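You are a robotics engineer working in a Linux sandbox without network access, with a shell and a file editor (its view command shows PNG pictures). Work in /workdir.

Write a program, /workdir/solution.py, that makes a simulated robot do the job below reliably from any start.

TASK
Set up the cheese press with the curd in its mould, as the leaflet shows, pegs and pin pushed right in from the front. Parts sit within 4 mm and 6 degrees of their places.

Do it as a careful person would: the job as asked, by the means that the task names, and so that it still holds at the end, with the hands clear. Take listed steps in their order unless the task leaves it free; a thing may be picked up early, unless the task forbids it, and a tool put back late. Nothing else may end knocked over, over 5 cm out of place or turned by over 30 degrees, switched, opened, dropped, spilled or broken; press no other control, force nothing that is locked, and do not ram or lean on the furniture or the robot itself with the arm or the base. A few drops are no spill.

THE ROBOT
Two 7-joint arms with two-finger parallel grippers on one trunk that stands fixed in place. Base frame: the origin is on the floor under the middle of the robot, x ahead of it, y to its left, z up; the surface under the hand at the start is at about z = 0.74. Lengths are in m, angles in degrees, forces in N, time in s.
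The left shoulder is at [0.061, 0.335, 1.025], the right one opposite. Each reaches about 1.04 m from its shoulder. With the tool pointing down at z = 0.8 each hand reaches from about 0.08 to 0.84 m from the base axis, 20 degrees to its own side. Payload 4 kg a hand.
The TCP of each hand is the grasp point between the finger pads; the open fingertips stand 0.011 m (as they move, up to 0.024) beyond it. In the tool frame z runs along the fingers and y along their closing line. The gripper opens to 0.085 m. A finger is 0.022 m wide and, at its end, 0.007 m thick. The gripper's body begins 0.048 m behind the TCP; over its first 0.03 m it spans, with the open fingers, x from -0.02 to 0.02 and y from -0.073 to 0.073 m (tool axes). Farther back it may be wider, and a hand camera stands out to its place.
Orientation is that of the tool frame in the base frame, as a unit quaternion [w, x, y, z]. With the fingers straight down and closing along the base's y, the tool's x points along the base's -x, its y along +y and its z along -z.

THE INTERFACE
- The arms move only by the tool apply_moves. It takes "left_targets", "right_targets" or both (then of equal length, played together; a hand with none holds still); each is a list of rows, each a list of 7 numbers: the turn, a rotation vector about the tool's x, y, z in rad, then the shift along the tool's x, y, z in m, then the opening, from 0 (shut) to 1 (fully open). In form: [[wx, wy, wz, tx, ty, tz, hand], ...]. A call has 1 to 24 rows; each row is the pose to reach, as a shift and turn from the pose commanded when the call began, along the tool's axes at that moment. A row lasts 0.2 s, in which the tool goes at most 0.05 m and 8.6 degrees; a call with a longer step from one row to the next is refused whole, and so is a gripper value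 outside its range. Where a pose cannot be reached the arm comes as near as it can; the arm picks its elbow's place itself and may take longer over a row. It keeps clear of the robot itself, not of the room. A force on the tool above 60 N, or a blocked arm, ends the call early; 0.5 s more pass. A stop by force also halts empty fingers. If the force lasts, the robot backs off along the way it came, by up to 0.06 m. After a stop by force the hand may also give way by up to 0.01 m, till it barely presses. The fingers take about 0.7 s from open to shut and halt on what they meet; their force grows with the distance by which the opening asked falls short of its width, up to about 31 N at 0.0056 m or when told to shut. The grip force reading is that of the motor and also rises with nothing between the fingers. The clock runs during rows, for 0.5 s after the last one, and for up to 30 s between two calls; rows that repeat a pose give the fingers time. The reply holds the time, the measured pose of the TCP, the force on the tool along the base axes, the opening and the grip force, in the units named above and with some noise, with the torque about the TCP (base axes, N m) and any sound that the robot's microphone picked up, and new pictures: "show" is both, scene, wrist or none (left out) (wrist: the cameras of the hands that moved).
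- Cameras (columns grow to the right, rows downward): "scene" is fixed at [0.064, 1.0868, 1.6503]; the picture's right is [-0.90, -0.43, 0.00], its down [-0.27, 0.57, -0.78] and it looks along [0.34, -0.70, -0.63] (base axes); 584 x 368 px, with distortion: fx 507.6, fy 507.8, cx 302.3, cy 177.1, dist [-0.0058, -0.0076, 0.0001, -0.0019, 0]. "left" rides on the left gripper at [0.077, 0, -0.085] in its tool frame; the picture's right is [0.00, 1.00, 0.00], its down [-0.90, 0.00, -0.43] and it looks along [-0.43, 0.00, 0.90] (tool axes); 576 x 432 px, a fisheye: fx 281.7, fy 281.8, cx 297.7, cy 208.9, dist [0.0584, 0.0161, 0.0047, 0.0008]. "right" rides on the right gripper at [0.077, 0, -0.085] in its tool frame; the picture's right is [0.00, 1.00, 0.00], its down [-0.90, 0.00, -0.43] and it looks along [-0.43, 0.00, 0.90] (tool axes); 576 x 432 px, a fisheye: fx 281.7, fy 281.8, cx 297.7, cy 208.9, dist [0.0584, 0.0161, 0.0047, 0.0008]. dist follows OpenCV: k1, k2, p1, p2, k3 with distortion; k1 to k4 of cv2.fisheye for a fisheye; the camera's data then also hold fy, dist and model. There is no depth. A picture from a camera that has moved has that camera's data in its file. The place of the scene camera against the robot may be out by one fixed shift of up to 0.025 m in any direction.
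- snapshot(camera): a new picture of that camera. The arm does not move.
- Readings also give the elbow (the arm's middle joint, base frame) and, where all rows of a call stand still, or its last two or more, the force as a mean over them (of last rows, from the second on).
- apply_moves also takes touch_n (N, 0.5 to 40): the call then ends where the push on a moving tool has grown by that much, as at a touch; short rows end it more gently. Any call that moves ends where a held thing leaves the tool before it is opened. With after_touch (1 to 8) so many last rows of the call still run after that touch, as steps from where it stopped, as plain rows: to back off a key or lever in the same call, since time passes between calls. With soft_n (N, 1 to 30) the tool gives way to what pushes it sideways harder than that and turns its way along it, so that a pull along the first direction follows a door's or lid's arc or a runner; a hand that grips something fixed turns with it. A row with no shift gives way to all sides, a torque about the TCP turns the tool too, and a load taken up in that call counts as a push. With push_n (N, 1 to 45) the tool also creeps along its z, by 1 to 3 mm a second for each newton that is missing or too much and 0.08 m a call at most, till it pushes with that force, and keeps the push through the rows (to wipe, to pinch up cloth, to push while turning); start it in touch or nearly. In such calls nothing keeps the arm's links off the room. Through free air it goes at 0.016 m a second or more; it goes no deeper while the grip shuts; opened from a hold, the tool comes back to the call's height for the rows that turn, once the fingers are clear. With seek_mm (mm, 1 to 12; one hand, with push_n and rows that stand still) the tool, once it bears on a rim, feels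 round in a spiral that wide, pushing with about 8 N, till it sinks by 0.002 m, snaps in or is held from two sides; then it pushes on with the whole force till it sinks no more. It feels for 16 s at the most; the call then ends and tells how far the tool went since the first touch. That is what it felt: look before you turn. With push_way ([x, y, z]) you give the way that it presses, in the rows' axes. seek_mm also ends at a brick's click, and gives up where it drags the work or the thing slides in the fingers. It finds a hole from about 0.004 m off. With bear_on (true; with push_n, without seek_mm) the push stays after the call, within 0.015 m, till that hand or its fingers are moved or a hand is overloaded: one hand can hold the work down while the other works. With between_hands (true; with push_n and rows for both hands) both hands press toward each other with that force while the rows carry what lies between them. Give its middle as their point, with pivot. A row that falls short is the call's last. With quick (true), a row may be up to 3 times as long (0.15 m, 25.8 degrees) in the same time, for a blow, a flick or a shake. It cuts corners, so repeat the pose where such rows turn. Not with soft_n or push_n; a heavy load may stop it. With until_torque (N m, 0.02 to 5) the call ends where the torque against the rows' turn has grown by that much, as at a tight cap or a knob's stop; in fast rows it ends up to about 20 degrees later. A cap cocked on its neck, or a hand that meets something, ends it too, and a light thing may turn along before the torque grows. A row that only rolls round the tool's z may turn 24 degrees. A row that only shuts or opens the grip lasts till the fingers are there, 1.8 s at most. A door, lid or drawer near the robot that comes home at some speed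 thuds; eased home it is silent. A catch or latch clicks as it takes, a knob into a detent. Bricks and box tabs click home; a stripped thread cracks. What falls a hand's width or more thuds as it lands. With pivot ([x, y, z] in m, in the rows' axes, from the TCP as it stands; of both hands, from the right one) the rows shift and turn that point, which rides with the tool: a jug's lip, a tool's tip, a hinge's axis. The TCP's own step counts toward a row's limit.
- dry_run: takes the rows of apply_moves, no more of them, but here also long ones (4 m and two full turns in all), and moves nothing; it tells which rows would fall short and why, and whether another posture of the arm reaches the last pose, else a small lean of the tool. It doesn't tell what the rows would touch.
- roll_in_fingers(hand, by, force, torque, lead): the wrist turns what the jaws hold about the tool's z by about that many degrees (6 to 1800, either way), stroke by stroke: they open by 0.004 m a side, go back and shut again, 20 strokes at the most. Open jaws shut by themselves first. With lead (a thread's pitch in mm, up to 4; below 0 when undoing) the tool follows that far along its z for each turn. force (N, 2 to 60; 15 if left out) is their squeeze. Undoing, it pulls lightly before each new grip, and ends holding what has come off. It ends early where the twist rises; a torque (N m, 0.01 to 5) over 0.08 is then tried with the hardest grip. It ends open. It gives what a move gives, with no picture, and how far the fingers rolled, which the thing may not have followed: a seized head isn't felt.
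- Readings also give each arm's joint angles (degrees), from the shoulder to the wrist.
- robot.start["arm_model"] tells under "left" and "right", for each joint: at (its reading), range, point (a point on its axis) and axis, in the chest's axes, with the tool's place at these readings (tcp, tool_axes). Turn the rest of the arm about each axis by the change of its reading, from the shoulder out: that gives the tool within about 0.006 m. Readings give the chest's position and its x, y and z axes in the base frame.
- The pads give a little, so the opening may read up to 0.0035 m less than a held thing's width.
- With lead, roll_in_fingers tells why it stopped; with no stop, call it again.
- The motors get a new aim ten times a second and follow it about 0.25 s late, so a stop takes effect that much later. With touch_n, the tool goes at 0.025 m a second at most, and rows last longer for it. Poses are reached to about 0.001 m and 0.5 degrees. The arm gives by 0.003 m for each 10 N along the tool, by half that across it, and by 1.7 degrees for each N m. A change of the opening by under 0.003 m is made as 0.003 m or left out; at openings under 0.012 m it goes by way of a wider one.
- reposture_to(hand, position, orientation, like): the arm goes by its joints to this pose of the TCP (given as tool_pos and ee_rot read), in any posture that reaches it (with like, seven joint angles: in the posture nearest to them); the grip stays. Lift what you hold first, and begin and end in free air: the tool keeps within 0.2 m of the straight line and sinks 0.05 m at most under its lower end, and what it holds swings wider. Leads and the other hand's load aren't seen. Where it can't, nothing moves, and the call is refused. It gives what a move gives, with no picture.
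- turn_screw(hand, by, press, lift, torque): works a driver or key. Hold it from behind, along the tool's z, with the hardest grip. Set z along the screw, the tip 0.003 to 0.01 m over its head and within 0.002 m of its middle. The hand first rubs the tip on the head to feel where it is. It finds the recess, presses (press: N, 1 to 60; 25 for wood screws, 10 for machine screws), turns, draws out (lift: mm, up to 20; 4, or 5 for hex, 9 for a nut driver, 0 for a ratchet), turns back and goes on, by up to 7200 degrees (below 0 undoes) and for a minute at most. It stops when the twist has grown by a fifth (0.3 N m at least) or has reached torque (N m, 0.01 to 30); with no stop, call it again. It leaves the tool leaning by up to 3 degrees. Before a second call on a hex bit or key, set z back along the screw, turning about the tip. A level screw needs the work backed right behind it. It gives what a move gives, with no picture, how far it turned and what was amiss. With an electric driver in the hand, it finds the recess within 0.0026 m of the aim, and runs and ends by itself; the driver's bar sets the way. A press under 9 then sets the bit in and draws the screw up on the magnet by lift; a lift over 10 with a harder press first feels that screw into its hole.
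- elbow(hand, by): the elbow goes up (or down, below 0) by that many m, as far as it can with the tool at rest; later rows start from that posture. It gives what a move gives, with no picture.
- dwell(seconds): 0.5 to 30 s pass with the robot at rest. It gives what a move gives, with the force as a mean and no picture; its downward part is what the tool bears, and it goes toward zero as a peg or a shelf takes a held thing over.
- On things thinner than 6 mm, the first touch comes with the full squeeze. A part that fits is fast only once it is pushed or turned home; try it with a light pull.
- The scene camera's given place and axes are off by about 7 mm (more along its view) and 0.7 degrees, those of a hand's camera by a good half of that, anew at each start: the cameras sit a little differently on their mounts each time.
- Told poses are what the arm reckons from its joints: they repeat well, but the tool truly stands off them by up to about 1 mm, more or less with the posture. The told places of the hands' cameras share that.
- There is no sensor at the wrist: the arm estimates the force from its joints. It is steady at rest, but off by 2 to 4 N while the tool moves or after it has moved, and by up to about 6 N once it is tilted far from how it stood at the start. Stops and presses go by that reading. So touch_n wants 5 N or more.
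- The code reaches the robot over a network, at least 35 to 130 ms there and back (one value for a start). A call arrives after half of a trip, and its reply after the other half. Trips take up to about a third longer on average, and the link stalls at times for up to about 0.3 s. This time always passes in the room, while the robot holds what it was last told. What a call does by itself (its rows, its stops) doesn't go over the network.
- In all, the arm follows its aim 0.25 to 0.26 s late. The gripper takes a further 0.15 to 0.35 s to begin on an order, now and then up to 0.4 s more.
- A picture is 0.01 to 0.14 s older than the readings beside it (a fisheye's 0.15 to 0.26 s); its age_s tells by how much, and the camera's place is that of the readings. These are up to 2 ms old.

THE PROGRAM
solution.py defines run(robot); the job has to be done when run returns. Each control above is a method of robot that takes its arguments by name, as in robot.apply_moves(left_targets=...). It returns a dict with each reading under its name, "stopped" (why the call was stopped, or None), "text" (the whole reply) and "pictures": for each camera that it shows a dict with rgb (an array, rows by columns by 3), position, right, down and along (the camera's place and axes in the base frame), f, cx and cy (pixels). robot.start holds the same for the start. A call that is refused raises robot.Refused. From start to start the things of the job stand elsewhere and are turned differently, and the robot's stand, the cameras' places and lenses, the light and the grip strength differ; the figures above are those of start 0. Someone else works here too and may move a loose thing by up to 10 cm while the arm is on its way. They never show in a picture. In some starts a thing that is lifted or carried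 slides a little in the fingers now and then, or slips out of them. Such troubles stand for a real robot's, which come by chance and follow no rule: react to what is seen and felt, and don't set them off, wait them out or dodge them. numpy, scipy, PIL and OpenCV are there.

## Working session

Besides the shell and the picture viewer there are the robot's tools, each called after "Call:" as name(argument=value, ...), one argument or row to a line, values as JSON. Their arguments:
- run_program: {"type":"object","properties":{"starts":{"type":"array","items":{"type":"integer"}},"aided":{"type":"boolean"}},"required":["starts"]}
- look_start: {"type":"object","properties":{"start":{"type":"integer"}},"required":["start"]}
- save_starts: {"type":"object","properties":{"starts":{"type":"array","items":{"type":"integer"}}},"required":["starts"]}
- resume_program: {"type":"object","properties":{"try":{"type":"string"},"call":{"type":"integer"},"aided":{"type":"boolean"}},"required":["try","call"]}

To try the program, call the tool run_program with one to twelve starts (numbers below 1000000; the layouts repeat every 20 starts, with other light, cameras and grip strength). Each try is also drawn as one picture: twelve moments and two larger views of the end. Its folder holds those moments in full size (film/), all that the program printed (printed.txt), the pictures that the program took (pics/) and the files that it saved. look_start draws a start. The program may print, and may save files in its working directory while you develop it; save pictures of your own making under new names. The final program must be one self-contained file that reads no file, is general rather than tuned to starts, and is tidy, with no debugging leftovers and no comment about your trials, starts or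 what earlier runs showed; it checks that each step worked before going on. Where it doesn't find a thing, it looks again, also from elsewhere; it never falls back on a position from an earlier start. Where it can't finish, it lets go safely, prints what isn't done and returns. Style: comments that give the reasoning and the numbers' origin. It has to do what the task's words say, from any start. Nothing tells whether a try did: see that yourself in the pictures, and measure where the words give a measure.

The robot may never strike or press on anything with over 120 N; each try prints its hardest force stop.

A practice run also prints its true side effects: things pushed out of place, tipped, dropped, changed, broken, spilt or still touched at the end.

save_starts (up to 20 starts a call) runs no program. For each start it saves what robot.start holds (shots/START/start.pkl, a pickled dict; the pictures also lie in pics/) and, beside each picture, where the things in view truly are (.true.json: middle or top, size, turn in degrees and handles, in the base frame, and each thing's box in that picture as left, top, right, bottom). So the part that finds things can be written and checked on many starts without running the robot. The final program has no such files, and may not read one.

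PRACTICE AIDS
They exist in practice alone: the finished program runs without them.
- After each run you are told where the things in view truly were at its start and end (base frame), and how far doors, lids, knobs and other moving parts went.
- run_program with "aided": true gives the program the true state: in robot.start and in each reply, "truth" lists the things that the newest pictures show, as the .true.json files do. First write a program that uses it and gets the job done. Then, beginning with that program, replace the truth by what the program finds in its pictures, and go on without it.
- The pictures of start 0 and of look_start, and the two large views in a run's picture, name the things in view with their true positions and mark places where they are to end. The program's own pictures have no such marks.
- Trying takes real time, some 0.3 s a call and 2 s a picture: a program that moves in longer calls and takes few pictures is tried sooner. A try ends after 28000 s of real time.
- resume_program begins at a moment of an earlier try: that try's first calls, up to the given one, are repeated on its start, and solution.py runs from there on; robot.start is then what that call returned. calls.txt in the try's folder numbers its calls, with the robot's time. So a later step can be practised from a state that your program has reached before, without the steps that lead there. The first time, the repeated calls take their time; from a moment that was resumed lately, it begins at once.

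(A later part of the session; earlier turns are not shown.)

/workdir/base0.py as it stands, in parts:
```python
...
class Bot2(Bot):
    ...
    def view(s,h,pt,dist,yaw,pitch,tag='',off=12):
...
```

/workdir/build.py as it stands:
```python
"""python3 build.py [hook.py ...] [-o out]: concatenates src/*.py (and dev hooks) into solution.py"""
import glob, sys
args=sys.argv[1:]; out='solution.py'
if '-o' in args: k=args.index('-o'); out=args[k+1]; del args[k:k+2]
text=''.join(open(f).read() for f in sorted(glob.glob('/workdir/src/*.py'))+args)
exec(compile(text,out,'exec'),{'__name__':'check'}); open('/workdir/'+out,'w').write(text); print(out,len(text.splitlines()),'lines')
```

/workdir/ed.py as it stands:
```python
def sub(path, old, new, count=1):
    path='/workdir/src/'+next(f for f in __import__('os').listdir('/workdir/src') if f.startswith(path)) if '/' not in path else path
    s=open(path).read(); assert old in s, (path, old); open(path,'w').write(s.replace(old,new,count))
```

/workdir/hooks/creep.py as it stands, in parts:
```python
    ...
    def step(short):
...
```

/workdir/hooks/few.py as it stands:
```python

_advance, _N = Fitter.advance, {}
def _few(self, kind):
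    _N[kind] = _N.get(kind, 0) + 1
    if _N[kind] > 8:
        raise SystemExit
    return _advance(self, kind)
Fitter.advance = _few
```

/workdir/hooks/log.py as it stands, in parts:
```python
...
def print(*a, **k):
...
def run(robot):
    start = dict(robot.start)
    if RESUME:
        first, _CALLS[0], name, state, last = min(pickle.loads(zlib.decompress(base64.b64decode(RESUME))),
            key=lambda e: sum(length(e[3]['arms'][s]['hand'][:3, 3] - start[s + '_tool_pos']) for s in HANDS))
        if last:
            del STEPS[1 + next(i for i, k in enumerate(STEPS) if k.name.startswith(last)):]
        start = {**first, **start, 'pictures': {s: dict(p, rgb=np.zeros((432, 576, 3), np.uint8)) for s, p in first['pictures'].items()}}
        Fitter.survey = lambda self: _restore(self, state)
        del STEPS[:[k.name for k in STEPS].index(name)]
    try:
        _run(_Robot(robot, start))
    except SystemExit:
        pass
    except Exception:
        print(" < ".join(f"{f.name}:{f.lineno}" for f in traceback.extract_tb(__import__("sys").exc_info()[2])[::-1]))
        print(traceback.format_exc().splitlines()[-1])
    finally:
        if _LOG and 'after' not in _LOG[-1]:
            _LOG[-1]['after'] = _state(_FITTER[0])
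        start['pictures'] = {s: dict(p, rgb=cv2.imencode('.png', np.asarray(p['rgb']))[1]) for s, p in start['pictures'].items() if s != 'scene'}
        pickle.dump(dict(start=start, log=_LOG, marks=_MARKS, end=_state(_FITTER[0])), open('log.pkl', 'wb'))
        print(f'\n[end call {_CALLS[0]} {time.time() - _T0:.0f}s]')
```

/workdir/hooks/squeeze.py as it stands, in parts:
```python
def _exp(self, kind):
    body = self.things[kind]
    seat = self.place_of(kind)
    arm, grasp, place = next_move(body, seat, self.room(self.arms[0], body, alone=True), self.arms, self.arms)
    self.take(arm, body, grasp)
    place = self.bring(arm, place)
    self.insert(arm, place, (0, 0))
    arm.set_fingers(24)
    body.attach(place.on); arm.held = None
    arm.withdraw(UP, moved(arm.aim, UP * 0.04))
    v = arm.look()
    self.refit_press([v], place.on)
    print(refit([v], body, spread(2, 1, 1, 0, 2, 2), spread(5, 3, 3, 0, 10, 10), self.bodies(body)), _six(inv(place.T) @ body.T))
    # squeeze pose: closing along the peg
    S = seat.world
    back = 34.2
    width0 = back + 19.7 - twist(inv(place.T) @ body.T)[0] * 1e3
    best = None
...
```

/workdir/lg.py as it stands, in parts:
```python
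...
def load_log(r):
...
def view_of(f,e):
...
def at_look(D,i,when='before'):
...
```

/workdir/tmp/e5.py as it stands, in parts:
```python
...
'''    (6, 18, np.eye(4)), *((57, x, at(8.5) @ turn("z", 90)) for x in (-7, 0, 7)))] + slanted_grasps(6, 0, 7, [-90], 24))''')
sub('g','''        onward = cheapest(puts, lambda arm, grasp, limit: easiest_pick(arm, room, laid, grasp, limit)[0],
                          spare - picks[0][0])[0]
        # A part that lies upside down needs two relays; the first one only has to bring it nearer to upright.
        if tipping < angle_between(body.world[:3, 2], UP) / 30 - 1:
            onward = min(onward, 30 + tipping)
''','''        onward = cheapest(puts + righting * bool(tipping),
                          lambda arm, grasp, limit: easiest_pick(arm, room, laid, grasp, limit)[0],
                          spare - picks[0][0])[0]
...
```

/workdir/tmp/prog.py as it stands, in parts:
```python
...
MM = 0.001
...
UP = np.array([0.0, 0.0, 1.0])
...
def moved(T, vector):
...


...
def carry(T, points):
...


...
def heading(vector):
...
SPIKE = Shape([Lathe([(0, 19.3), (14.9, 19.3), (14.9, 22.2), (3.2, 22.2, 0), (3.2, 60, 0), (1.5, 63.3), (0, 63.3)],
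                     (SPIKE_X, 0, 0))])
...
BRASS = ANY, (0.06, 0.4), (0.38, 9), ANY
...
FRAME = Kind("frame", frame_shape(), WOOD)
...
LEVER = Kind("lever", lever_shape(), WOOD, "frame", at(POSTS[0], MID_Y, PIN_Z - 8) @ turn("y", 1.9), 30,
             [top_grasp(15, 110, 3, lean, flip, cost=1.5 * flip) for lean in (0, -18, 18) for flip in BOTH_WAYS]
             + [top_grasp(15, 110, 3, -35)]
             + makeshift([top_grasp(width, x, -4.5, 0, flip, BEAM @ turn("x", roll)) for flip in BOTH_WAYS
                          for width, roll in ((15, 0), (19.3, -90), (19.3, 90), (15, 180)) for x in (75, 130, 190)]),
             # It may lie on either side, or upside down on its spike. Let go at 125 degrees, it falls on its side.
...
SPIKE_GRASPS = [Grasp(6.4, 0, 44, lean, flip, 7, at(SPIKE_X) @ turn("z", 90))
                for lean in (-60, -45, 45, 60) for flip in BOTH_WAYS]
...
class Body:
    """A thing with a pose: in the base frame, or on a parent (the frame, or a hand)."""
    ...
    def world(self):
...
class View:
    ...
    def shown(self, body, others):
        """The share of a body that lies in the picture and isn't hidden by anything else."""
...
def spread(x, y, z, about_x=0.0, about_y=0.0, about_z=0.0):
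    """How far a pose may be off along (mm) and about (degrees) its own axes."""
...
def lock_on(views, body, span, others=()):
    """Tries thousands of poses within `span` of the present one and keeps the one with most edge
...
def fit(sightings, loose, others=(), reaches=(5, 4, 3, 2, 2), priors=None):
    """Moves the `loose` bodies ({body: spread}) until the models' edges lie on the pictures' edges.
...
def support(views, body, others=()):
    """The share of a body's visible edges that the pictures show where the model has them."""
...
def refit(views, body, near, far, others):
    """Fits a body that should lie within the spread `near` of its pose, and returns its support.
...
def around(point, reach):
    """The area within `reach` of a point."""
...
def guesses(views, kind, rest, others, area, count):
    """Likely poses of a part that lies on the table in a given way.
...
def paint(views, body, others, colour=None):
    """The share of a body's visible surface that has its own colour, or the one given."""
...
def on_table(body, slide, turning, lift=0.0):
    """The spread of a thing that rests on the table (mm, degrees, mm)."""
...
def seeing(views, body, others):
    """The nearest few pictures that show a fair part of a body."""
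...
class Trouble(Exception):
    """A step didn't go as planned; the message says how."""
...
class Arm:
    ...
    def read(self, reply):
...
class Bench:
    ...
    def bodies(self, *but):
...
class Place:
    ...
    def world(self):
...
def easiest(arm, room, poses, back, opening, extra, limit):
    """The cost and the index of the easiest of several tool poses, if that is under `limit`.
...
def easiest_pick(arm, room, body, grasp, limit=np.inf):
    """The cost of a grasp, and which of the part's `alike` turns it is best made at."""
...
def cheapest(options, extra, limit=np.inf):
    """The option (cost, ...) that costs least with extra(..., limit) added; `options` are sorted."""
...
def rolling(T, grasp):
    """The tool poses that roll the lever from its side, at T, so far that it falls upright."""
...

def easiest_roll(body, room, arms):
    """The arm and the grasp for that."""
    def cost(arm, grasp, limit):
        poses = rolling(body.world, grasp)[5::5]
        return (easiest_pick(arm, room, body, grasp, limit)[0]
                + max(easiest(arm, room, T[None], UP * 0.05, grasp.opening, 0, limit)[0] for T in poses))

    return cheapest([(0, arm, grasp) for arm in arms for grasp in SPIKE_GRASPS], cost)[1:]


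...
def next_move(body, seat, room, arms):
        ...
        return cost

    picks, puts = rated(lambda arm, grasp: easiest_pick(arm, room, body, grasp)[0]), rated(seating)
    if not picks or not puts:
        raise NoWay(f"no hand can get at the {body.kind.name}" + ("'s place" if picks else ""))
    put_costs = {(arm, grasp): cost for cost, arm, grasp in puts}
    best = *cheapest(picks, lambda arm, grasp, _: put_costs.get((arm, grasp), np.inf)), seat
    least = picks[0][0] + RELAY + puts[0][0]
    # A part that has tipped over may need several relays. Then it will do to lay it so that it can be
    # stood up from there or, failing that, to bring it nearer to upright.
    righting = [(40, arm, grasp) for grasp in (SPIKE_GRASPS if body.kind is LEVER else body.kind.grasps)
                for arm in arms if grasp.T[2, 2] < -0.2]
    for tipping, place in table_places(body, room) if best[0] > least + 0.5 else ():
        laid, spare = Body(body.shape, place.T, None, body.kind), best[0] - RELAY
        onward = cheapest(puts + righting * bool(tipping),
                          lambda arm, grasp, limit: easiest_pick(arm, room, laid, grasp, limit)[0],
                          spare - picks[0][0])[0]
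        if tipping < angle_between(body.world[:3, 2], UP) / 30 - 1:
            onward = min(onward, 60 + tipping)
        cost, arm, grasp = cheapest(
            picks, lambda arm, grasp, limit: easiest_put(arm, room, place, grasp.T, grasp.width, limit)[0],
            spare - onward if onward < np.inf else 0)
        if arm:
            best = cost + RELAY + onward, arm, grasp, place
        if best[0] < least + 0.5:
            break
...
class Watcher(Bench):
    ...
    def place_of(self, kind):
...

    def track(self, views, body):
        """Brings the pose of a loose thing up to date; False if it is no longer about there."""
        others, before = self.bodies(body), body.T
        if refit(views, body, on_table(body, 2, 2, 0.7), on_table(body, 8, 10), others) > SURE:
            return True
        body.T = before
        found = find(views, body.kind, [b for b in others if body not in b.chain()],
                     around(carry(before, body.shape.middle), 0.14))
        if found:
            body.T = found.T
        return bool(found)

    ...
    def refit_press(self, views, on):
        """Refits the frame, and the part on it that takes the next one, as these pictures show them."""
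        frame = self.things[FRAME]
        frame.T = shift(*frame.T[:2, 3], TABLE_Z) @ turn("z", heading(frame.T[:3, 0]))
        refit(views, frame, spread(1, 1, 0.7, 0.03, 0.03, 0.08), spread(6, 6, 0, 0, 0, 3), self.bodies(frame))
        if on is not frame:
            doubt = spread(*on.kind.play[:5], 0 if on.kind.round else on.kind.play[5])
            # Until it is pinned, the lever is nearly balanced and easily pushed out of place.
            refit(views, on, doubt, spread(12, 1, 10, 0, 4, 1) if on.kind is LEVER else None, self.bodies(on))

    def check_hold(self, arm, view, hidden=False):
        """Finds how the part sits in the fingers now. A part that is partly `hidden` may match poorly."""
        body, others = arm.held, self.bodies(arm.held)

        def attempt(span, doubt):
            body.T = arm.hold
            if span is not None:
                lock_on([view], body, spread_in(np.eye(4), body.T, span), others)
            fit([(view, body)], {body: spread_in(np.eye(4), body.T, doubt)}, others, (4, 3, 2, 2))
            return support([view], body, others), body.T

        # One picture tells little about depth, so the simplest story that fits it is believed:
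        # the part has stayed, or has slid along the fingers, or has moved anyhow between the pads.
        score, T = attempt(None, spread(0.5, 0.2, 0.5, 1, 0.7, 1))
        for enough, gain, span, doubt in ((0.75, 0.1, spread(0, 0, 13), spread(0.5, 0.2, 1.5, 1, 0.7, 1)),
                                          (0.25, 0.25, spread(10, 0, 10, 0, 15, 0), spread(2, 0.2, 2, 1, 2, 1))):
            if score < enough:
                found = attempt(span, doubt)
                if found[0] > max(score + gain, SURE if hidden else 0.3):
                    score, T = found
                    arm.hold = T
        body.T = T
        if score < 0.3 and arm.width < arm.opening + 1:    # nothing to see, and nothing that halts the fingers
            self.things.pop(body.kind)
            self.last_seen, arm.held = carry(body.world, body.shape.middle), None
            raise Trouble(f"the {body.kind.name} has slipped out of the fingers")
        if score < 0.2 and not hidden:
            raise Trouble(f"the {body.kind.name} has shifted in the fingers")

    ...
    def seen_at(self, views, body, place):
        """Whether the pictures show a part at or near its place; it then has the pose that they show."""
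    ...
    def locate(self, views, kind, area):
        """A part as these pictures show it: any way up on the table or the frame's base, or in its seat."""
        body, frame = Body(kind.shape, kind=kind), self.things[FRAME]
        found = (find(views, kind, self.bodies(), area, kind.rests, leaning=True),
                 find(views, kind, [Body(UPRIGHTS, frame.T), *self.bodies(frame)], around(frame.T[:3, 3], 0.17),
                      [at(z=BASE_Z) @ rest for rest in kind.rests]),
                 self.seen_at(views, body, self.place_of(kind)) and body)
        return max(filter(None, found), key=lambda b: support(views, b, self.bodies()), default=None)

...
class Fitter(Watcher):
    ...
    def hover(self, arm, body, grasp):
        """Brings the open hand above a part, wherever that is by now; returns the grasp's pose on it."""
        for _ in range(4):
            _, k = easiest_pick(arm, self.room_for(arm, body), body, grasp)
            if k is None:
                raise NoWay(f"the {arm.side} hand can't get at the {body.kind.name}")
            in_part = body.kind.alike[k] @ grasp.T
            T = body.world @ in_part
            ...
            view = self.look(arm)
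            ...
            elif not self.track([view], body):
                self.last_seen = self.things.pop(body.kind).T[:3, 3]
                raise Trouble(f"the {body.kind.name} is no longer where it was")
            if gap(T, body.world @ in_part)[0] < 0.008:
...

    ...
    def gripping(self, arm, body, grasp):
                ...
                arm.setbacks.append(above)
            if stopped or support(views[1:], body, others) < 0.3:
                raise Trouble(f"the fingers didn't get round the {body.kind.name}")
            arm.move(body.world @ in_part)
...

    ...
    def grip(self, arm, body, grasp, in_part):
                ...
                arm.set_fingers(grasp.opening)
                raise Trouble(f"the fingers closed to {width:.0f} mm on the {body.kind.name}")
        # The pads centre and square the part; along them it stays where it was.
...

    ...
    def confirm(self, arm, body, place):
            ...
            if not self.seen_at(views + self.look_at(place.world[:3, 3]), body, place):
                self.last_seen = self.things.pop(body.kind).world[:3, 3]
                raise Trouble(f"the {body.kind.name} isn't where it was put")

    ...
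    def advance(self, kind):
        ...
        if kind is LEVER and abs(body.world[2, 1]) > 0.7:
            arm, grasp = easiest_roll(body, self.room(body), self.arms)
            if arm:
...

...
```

View /workdir/tmp/a.png

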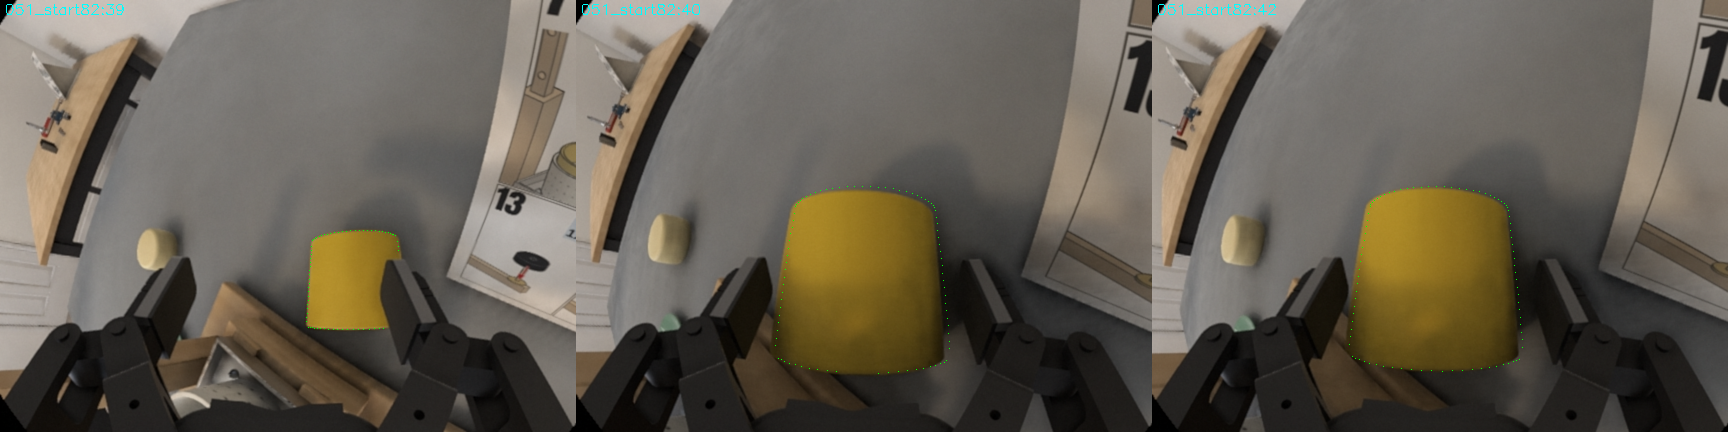

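```bash
cd /workdir && export OMP_NUM_THREADS=1 OPENBLAS_NUM_THREADS=1 PYTHONPATH=$PYTHONPATH:/workdir:/workdir/tmp && cat > tmp/e9.py <<'E'
from ed import sub
sub('g','''def easiest_roll(body, room, arms):
    """The arm and the grasp for that."""
    def cost(arm, grasp, limit):
        poses = rolling(body.world, grasp)[5::5]
        return (easiest_pick(arm, room, body, grasp, limit)[0]
                + max(easiest(arm, room, T[None], UP * 0.05, grasp.opening, 0, limit)[0] for T in poses))

    return cheapest([(0, arm, grasp) for arm in arms for grasp in SPIKE_GRASPS], cost)[1:]
''','''def easiest_righting(body, room, arms):
    """The cost, the arm and the grasp for standing up a part that lies on its side."""
    def cost(arm, grasp, limit):
        poses = rolling(body.world, grasp)[5::5] if body.kind is LEVER else []
        return (easiest_pick(arm, room, body, grasp, limit)[0]
                + max((easiest(arm, room, T[None], UP * 0.05, grasp.opening, 0, limit)[0] for T in poses), default=0))

    grasps = SPIKE_GRASPS if body.kind is LEVER else [grasp for grasp in body.kind.grasps if grasp.T[2, 2] < -0.2]
    return cheapest([(0, arm, grasp) for arm in arms for grasp in grasps], cost)
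''')
sub('g','''    # A part that has tipped over may need several relays. Then it will do to lay it so that it can be
    # stood up from there or, failing that, to bring it nearer to upright.
    righting = [(40, arm, grasp) for grasp in (SPIKE_GRASPS if body.kind is LEVER else body.kind.grasps)
                for arm in arms if grasp.T[2, 2] < -0.2]
''','')
sub('g','''        onward = cheapest(puts + righting * bool(tipping),
                          lambda arm, grasp, limit: easiest_pick(arm, room, laid, grasp, limit)[0],
                          spare - picks[0][0])[0]
''','''        onward = cheapest(puts, lambda arm, grasp, limit: easiest_pick(arm, room, laid, grasp, limit)[0],
                          spare - picks[0][0])[0]
        # A part that has tipped over may need several relays. Then it will do to lay it so that it
        # can be stood up from there or, failing that, to bring it nearer to upright.
        if tipping and min(onward, spare - picks[0][0]) > 40:
            onward = 40 + easiest_righting(laid, room, arms)[0]
''')
sub('h','arm, grasp = easiest_roll(body','_, arm, grasp = easiest_righting(body')
sub('h','''    def track(self, views, body):''','''    def lose(self, body, why):
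        """Gives up what is believed about a part, so that it will be sought anew."""
        self.last_seen = carry(self.things.pop(body.kind).world, body.shape.middle)
        raise Trouble(f"the {body.kind.name} {why}")

    def track(self, views, body):''')
sub('h','''            refit(views, on, doubt, spread(12, 1, 10, 0, 4, 1) if on.kind is LEVER else None, self.bodies(on))''',
'''            loose = on.kind is LEVER and seeing(views, on, ())
            refit(views, on, doubt, spread(12, 1, 10, 0, 4, 1) if loose else None, self.bodies(on))''')
sub('h','''            self.things.pop(body.kind)
            self.last_seen, arm.held = carry(body.world, body.shape.middle), None
            raise Trouble(f"the {body.kind.name} has slipped out of the fingers")''','''            arm.held = None
            self.lose(body, "has slipped out of the fingers")''')
sub('h','''        body, frame = Body(kind.shape, kind=kind), self.things[FRAME]
''','''        body, frame = Body(kind.shape, kind=kind), self.things[FRAME]
        of_press = [view for view in views if view.shown(frame, ()) > 0.6]
''')
sub('h','''                 self.seen_at(views, body, self.place_of(kind)) and body)''','''                 of_press and self.seen_at(of_press, body, self.place_of(kind)) and body)''')
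sub('h','''                self.last_seen = self.things.pop(body.kind).T[:3, 3]
                raise Trouble(f"the {body.kind.name} is no longer where it was")''','''                self.lose(body, "is no longer where it was")''')
sub('h','''            if stopped or support(views[1:], body, others) < 0.3:
                raise Trouble(f"the fingers didn't get round the {body.kind.name}")''','''            if stopped or (support(views[1:], body, others) < 0.3     # a round part may still be rolling
                           and refit(views[1:], body, on_table(body, 3, 3, 1), None, others) < 0.3):
                self.lose(body, "isn't between the fingers")''')
sub('h','''                raise Trouble(f"the fingers closed to {width:.0f} mm on the {body.kind.name}")''','''                self.lose(body, f"halts the fingers at {width:.0f} mm instead of {grasp.width:.0f}")''')
sub('h','''                self.last_seen = self.things.pop(body.kind).world[:3, 3]
                raise Trouble(f"the {body.kind.name} isn't where it was put")''','''                self.lose(body, "isn't where it was put")''')
E
python3 tmp/e9.py; python3 build.py; cat > tmp/t36.py <<'E'
from lg import *
D=load_log('051_start93'); i=107; f,a,v=at_look(D,i+3); f.things.pop(LEVER,None); V=[view_of(f,D['log'][k]) for k in range(i,i+4)]; o=f.bodies()
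kind=LEVER; size=kind.shape.radius/MM; sway=1200/size
for rest in kind.rests[1:5]:
  for T in guesses(V,kind,rest,o,around(np.array([0.42,-0.12]),0.1),6):
    body=Body(kind.shape,moved(T,UP*0.012),None,kind); seen=seeing(V,body,o)
    lock_on(seen,body,spread(size/4,8,15,sway,sway,8),o); fit([(v,body) for v in seen],{body:spread(*[5]*6)},o,(6,5,4,4,3,2,2))
    print(carry(T,kind.shape.middle).round(3),round(heading(T[:3,0])),f"{np.degrees(np.arctan2(T[2,1],T[2,2])):4.0f} ->",carry(body.T,kind.shape.middle).round(3),f"{np.degrees(np.arctan2(body.T[2,1],body.T[2,2])):4.0f} {support(seen,body,o):.2f} {paint(seen,Body(SPIKE,parent=body),[body,*o],BRASS):.2f}")
E
python3 tmp/t36.py
```

```text
solution.py 2004 lines
[ 0.403 -0.069  0.763] 50  -71 -> [ 0.387 -0.089  0.773]  -81 0.56 0.00
[ 0.429 -0.083  0.763] 35  -71 -> [ 0.412 -0.078  0.781]  -76 0.25 0.00
[ 0.373 -0.059  0.763] 65  -71 -> [ 0.393 -0.059  0.761]  -76 0.25 0.00
[ 0.441 -0.112  0.763] -140  -71 -> [ 0.42  -0.123  0.763]  -83 0.25 0.45
[ 0.343 -0.055  0.763] 80  -71 -> [ 0.319 -0.075  0.769]  -63 0.21 0.00
[ 0.454 -0.103  0.763] 20  -71 -> [ 0.485 -0.069  0.759]  -75 0.16 0.00
[ 0.432 -0.101  0.763] 50   71 -> [ 0.421 -0.118  0.768]   93 0.53 0.05
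[ 0.451 -0.122  0.763] 35   71 -> [ 0.426 -0.118  0.78 ]   76 0.23 0.00
[ 0.412 -0.076  0.763] 65   71 -> [ 0.428 -0.102  0.757]   91 0.34 0.00
[ 0.383 -0.069  0.763] -120   71 -> [ 0.395 -0.074  0.77 ]   78 0.20 0.12
[ 0.382 -0.06   0.763] 80   71 -> [ 0.363 -0.067  0.749]   73 0.21 0.00
[ 0.414 -0.079  0.763] -135   71 -> [ 0.419 -0.083  0.772]   87 0.29 0.03
[ 0.4   -0.07   0.755] 50  -88 -> [ 0.387 -0.089  0.773]  -80 0.53 0.00
[ 0.43  -0.085  0.755] 35  -88 -> [ 0.406 -0.084  0.781]  -80 0.30 0.00
[ 0.375 -0.055  0.755] 65  -88 -> [ 0.385 -0.085  0.76 ]  -82 0.47 0.00
[ 0.435 -0.105  0.755] -135  -88 -> [ 0.42  -0.118  0.767]  -96 0.68 0.62
[ 0.34  -0.06   0.755] 80  -88 -> [ 0.323 -0.072  0.778]  -71 0.22 0.00
[ 0.45  -0.13   0.755] -150  -88 -> [ 0.428 -0.147  0.745]  -95 0.23 0.37
[ 0.435 -0.095  0.755] 50   88 -> [ 0.421 -0.117  0.767]   98 0.62 0.06
[ 0.455 -0.12   0.755] 35   88 -> [ 0.439 -0.109  0.756]  100 0.28 0.00
[ 0.41  -0.08   0.755] 65   88 -> [ 0.418 -0.111  0.752]   98 0.42 0.00
[ 0.395 -0.065  0.755] -125   88 -> [ 0.386 -0.09   0.773]   81 0.57 0.00
[ 0.385 -0.06   0.755] 80   88 -> [ 0.363 -0.073  0.763]  100 0.22 0.00
[ 0.465 -0.145  0.755] 20   88 -> [ 0.457 -0.139  0.772]   95 0.17 0.00
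```

```bash
cd /workdir && cat mkresume.py
```

```text
"""python3 mkresume.py RUN:step[:laststep] ... [hook.py ...] : builds solution.py to go on from these steps of logged runs"""
import sys,pickle,glob,zlib,base64,os
entries=[]
for a in sys.argv[1:]:
    if a.endswith('.py'): continue
    r,step,*last=a.split(':')
    run=sorted(glob.glob(f'/workdir/runs/{r}*'))[0]; D=pickle.load(open(run+'/log.pkl','rb'))
    name=next(k for k in D['marks'] if k.startswith(step)); call,state=D['marks'][name]
    first=dict(D['start'],pictures={s:dict(p,rgb=0) for s,p in D['start']['pictures'].items()})
    entries.append((first,call,name,state,last and last[0])); print(os.path.basename(run),'call',call)
open('/workdir/hooks/resume.py','w').write(f"\nRESUME = {base64.b64encode(zlib.compress(pickle.dumps(entries))).decode()!r}\n")
os.system('python3 build.py hooks/log.py hooks/resume.py '+' '.join(a for a in sys.argv[1:] if a.endswith('.py')))
```

```bash
cd /workdir && export OMP_NUM_THREADS=1 OPENBLAS_NUM_THREADS=1 PYTHONPATH=$PYTHONPATH:/workdir:/workdir/tmp && python3 - <<'E'
s=open('mkresume.py').read()
s=s.replace("    name=next(k for k in D['marks'] if k.startswith(step)); call,state=D['marks'][name]\n",
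"""    if step[0]=='L':   # after a look; the step's part is forgotten if it isn't held
        e=D['log'][int(step[1:])]; name,call,state=e['step'],e['call'],e['after']
        if not any(a['held'] for a in state['arms'].values()): state['things'].pop(name,None)
    else: name=next(k for k in D['marks'] if k.startswith(step)); call,state=D['marks'][name]
""")
open('mkresume.py','w').write(s)
E
sed -i "s/Fitter.survey = lambda self: _restore(self, state)/Fitter.survey = lambda self: (_restore(self, state), setattr(self, 'last_seen', min(self.arms, key=lambda a: a.hand.T[2, 3]).hand.T[:3, 3]))/" hooks/log.py
python3 mkresume.py 051_start82:L147:lever 051_start87:L101:lever 051_start92:L151:lever 051_start93:L106:lever 051_start95:L161:lever hooks/few.py
```

```text
solution.py 2211 lines
051_start82 call 658
051_start87 call 423
051_start92 call 609
051_start93 call 459
051_start95 call 650
```

Call:
resume_program(
  try="051_start82",
  call=658,
)

```text
start 82: the program ran to its end; ended at 1429 s after 84 calls; force stops 0; side effects: none; picture: runs/052_start82/film.png
truly, at the start (base frame, m): cheese press frame middle [0.551, -0.073, 0.858], turned -91.0 degrees; whey cup middle [0.363, 0.037, 0.755], turned 2.0 degrees; drip pan middle [0.441, 0.299, 0.748], turned -92.0 degrees; cheese mould middle [0.702, 0.383, 0.765], turned -135.0 degrees; mould liner middle [0.768, 0.042, 0.769], turned 14.0 degrees; curd round middle [0.623, 0.22, 0.757], turned -108.0 degrees; mould follower middle [0.648, -0.302, 0.757], turned 62.0 degrees; guide bar middle [0.442, -0.422, 0.748], turned -99.0 degrees; locking peg middle [0.558, -0.327, 0.747], turned -127.0 degrees; locking peg middle [0.646, -0.385, 0.747], turned -123.0 degrees; plunger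 middle [0.56, -0.435, 0.781], turned -71.0 degrees; press lever middle [0.361, -0.177, 0.772], turned -86.0 degrees; pivot pin middle [0.53, -0.492, 0.747], turned -112.0 degrees; large press weight middle [0.633, -0.571, 0.748], turned -149.0 degrees; small press weight middle [0.36, -0.413, 0.747], turned 44.0 degrees; curd saucer middle [0.52, 0.155, 0.744], turned -90.0 degrees
truly, at the end (base frame, m): cheese press frame middle [0.551, -0.073, 0.858], turned -91.0 degrees; whey cup middle [0.493, -0.017, 0.775], turned 1.0 degrees; drip pan middle [0.569, -0.018, 0.802], turned -91.0 degrees; cheese mould middle [0.586, -0.017, 0.823], turned 179.0 degrees; mould liner middle [0.586, -0.017, 0.831], turned 99.0 degrees; curd round middle [0.588, -0.016, 0.823], turned -111.0 degrees; mould follower middle [0.584, -0.018, 0.857], turned 31.0 degrees; guide bar middle [0.585, -0.018, 0.908], turned -91.0 degrees; locking peg middle [0.575, -0.094, 0.92], turned -90.0 degrees; locking peg middle [0.577, 0.057, 0.92], turned 89.0 degrees; plunger middle [0.584, -0.018, 0.91], turned 11.0 degrees; press lever middle [0.584, -0.083, 0.981], turned -90.0 degrees; pivot pin middle [0.53, -0.492, 0.747], turned -112.0 degrees; large press weight middle [0.633, -0.571, 0.748], turned -149.0 degrees; small press weight middle [0.36, -0.413, 0.747], turned 44.0 degrees
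found[ 331.9 -179.4  761.6]tilt69 found[ 491.4 -340.7  772. ]tilt0 The press is set up. 
[end call 742 1560s]
```

Call:
resume_program(
  try="051_start87",
  call=423,
)

```text
start 87: the program ran to its end; ended at 1088 s after 101 calls; force stops 0; side effects: none; picture: runs/053_start87/film.png
truly, at the start (base frame, m): cheese press frame middle [0.437, 0.044, 0.858], turned -87.0 degrees; whey cup middle [0.695, 0.423, 0.755], turned -78.0 degrees; drip pan middle [0.345, 0.349, 0.748], turned 11.0 degrees; cheese mould middle [0.363, 0.495, 0.765], turned -51.0 degrees; mould liner middle [0.618, 0.122, 0.769], turned -53.0 degrees; curd round middle [0.484, 0.357, 0.761], turned -77.0 degrees; mould follower middle [0.599, -0.174, 0.757], turned 49.0 degrees; guide bar middle [0.521, -0.456, 0.748], turned 8.0 degrees; locking peg middle [0.423, -0.185, 0.747], turned -90.0 degrees; locking peg middle [0.458, -0.229, 0.747], turned -106.0 degrees; plunger middle [0.462, -0.307, 0.781], turned -64.0 degrees; press lever middle [0.258, -0.03, 0.772], turned 90.0 degrees; pivot pin middle [0.496, -0.173, 0.747], turned -117.0 degrees; large press weight middle [0.316, -0.282, 0.748], turned 34.0 degrees; small press weight middle [0.358, -0.188, 0.747], turned 148.0 degrees; curd saucer middle [0.484, 0.357, 0.744], turned -77.0 degrees
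truly, at the end (base frame, m): cheese press frame middle [0.437, 0.044, 0.858], turned -87.0 degrees; whey cup middle [0.374, 0.095, 0.775], turned -148.0 degrees; drip pan middle [0.453, 0.099, 0.802], turned -87.0 degrees; cheese mould middle [0.468, 0.101, 0.823], turned -166.0 degrees; mould liner middle [0.468, 0.101, 0.831], turned -50.0 degrees; mould follower middle [0.469, 0.1, 0.857], turned 23.0 degrees; guide bar middle [0.468, 0.1, 0.908], turned 93.0 degrees; locking peg middle [0.463, 0.025, 0.92], turned -171.0 degrees; locking peg middle [0.454, 0.175, 0.92], turned -87.0 degrees; plunger middle [0.468, 0.101, 0.91], turned -13.0 degrees; press lever middle [0.47, 0.034, 0.981], turned -87.0 degrees; pivot pin middle [0.496, -0.173, 0.747], turned -117.0 degrees; large press weight middle [0.316, -0.282, 0.748], turned 34.0 degrees; small press weight middle [0.358, -0.188, 0.747], turned 148.0 degrees; curd saucer middle [0.484, 0.357, 0.744], turned -77.0 degrees
found[278.6  50.4 736.8]tilt171 the lever is no longer where it was. found[ 483.2 -415.3  762.1]tilt71 found[ 492.8 -396.7  771.9]tilt0 The press is set up. 
[end call 524 1155s]
```

Call:
resume_program(
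  try="051_start92",
  call=609,
)

```text
start 92: the program ran to its end; ended at 1318 s after 73 calls; force stops 0; side effects: none; picture: runs/054_start92/film.png
truly, at the start (base frame, m): cheese press frame middle [0.447, 0.005, 0.858], turned -90.0 degrees; whey cup middle [0.307, 0.186, 0.755], turned -2.0 degrees; drip pan middle [0.35, 0.475, 0.748], turned 92.0 degrees; cheese mould middle [0.499, 0.418, 0.765], turned 2.0 degrees; mould liner middle [0.704, 0.27, 0.769], turned 95.0 degrees; curd round middle [0.409, 0.282, 0.761], turned -93.0 degrees; mould follower middle [0.617, -0.088, 0.757], turned -135.0 degrees; guide bar middle [0.325, -0.306, 0.748], turned -109.0 degrees; locking peg middle [0.52, -0.245, 0.747], turned -73.0 degrees; locking peg middle [0.421, -0.289, 0.747], turned -94.0 degrees; plunger middle [0.493, -0.31, 0.781], turned -68.0 degrees; press lever middle [0.286, -0.023, 0.772], turned -90.0 degrees; pivot pin middle [0.429, -0.372, 0.747], turned -88.0 degrees; large press weight middle [0.634, -0.219, 0.748], turned -160.0 degrees; small press weight middle [0.515, -0.369, 0.747], turned -98.0 degrees; curd saucer middle [0.409, 0.282, 0.744], turned -93.0 degrees
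truly, at the end (base frame, m): cheese press frame middle [0.448, 0.005, 0.858], turned -90.0 degrees; whey cup middle [0.388, 0.061, 0.775], turned 7.0 degrees; drip pan middle [0.466, 0.06, 0.802], turned -90.0 degrees; cheese mould middle [0.482, 0.06, 0.823], turned -119.0 degrees; mould liner middle [0.483, 0.06, 0.831], turned 94.0 degrees; mould follower middle [0.483, 0.061, 0.857], turned -135.0 degrees; guide bar middle [0.481, 0.061, 0.908], turned 90.0 degrees; locking peg middle [0.472, 0.135, 0.92], turned -90.0 degrees; locking peg middle [0.472, -0.015, 0.92], turned -90.0 degrees; plunger middle [0.481, 0.06, 0.91], turned -137.0 degrees; press lever middle [0.48, -0.006, 0.981], turned -90.0 degrees; pivot pin middle [0.429, -0.372, 0.747], turned -88.0 degrees; large press weight middle [0.634, -0.219, 0.748], turned -160.0 degrees; small press weight middle [0.515, -0.369, 0.747], turned -98.0 degrees; curd saucer middle [0.411, 0.283, 0.744], turned -93.0 degrees
found[307.2 -15.9 760.8]tilt71 found[283.2 -17.8 771.8]tilt0 The press is set up. 
[end call 682 1416s]
```

Call:
resume_program(
  try="051_start93",
  call=459,
)

```text
start 93: the program ran to its end; ended at 1541 s after 201 calls; force stops 0; side effects: none; picture: runs/055_start93/film.png
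truly, at the start (base frame, m): cheese press frame middle [0.518, -0.05, 0.858], turned 175.0 degrees; whey cup middle [0.262, 0.204, 0.755], turned -172.0 degrees; drip pan middle [0.327, 0.352, 0.748], turned 57.0 degrees; cheese mould middle [0.632, 0.315, 0.765], turned -90.0 degrees; mould liner middle [0.526, 0.188, 0.769], turned -151.0 degrees; curd round middle [0.368, 0.155, 0.761], turned -60.0 degrees; mould follower middle [0.434, -0.553, 0.757], turned -29.0 degrees; guide bar middle [0.355, -0.412, 0.748], turned -92.0 degrees; locking peg middle [0.516, -0.328, 0.747], turned -64.0 degrees; locking peg middle [0.426, -0.312, 0.747], turned -64.0 degrees; plunger middle [0.528, -0.443, 0.781], turned -62.0 degrees; press lever middle [0.26, -0.184, 0.772], turned -97.0 degrees; pivot pin middle [0.446, -0.447, 0.747], turned -68.0 degrees; large press weight middle [0.393, -0.239, 0.748], turned 151.0 degrees; small press weight middle [0.512, -0.609, 0.747], turned -74.0 degrees; leaflet middle [0.743, -0.465, 0.873], turned -91.0 degrees
truly, at the end (base frame, m): cheese press frame middle [0.518, -0.05, 0.858], turned 175.0 degrees; whey cup middle [0.578, 0.004, 0.775], turned -102.0 degrees; drip pan middle [0.571, -0.073, 0.802], turned 175.0 degrees; cheese mould middle [0.57, -0.087, 0.823], turned 130.0 degrees; mould liner middle [0.57, -0.087, 0.831], turned -171.0 degrees; mould follower middle [0.57, -0.086, 0.857], turned -34.0 degrees; guide bar middle [0.569, -0.088, 0.908], turned 175.0 degrees; locking peg middle [0.645, -0.086, 0.92], turned 168.0 degrees; locking peg middle [0.496, -0.072, 0.919], turned 174.0 degrees; plunger middle [0.57, -0.088, 0.91], turned -32.0 degrees; press lever middle [0.504, -0.081, 0.981], turned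 174.0 degrees; pivot pin middle [0.446, -0.447, 0.747], turned -68.0 degrees; large press weight middle [0.393, -0.239, 0.748], turned 151.0 degrees; small press weight middle [0.512, -0.609, 0.747], turned -74.0 degrees
the lever is nowhere to be seen. the lever is nowhere to be seen. found[ 419.7 -118.4  768.1]tilt98 found[399.8 -91.1 791.3]tilt4 The press is set up. 
[end call 660 2005s]
```

Call:
resume_program(
  try="051_start95",
  call=650,
)

```text
start 95: the program ran to its end; ended at 1473 s after 77 calls; force stops 0; side effects: none; picture: runs/056_start95/film.png
truly, at the start (base frame, m): cheese press frame middle [0.439, 0.007, 0.858], turned -89.0 degrees; whey cup middle [0.316, 0.254, 0.755], turned -35.0 degrees; drip pan middle [0.306, 0.496, 0.748], turned -155.0 degrees; cheese mould middle [0.542, 0.372, 0.765], turned -1.0 degrees; mould liner middle [0.74, 0.102, 0.769], turned -45.0 degrees; curd round middle [0.445, 0.5, 0.757], turned 157.0 degrees; mould follower middle [0.525, -0.215, 0.757], turned 37.0 degrees; guide bar middle [0.295, -0.391, 0.748], turned 113.0 degrees; locking peg middle [0.423, -0.203, 0.747], turned -83.0 degrees; locking peg middle [0.42, -0.249, 0.747], turned -95.0 degrees; plunger middle [0.545, -0.353, 0.781], turned -66.0 degrees; press lever middle [0.264, 0.021, 0.772], turned -96.0 degrees; pivot pin middle [0.431, -0.348, 0.747], turned -106.0 degrees; large press weight middle [0.338, -0.222, 0.748], turned 105.0 degrees; small press weight middle [0.607, -0.234, 0.747], turned 25.0 degrees; curd saucer middle [0.42, 0.255, 0.744], turned -90.0 degrees
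truly, at the end (base frame, m): cheese press frame middle [0.439, 0.007, 0.858], turned -89.0 degrees; whey cup middle [0.38, 0.059, 0.775], turned 121.0 degrees; drip pan middle [0.456, 0.063, 0.802], turned -89.0 degrees; cheese mould middle [0.471, 0.063, 0.823], turned -105.0 degrees; mould liner middle [0.472, 0.063, 0.831], turned 52.0 degrees; mould follower middle [0.472, 0.063, 0.857], turned 67.0 degrees; guide bar middle [0.471, 0.062, 0.908], turned 91.0 degrees; locking peg middle [0.461, 0.137, 0.92], turned 90.0 degrees; locking peg middle [0.463, -0.013, 0.92], turned -89.0 degrees; plunger middle [0.472, 0.061, 0.91], turned 48.0 degrees; press lever middle [0.471, -0.004, 0.981], turned -90.0 degrees; pivot pin middle [0.431, -0.348, 0.747], turned -106.0 degrees; large press weight middle [0.338, -0.222, 0.748], turned 105.0 degrees; small press weight middle [0.607, -0.234, 0.747], turned 25.0 degrees
found[241.6  18.2 758. ]tilt83 UNWINDr[ 80. -15.  98.]>[-20.   5.  14.] found[265.7  16.3 771.8]tilt0 The press is set up. 
[end call 727 1445s]
```

```bash
cd /workdir && cp -r src tmp/src_ctx10b && python3 build.py hooks/log.py hooks/few.py hooks/drop.py
```

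```text
solution.py 2241 lines
```

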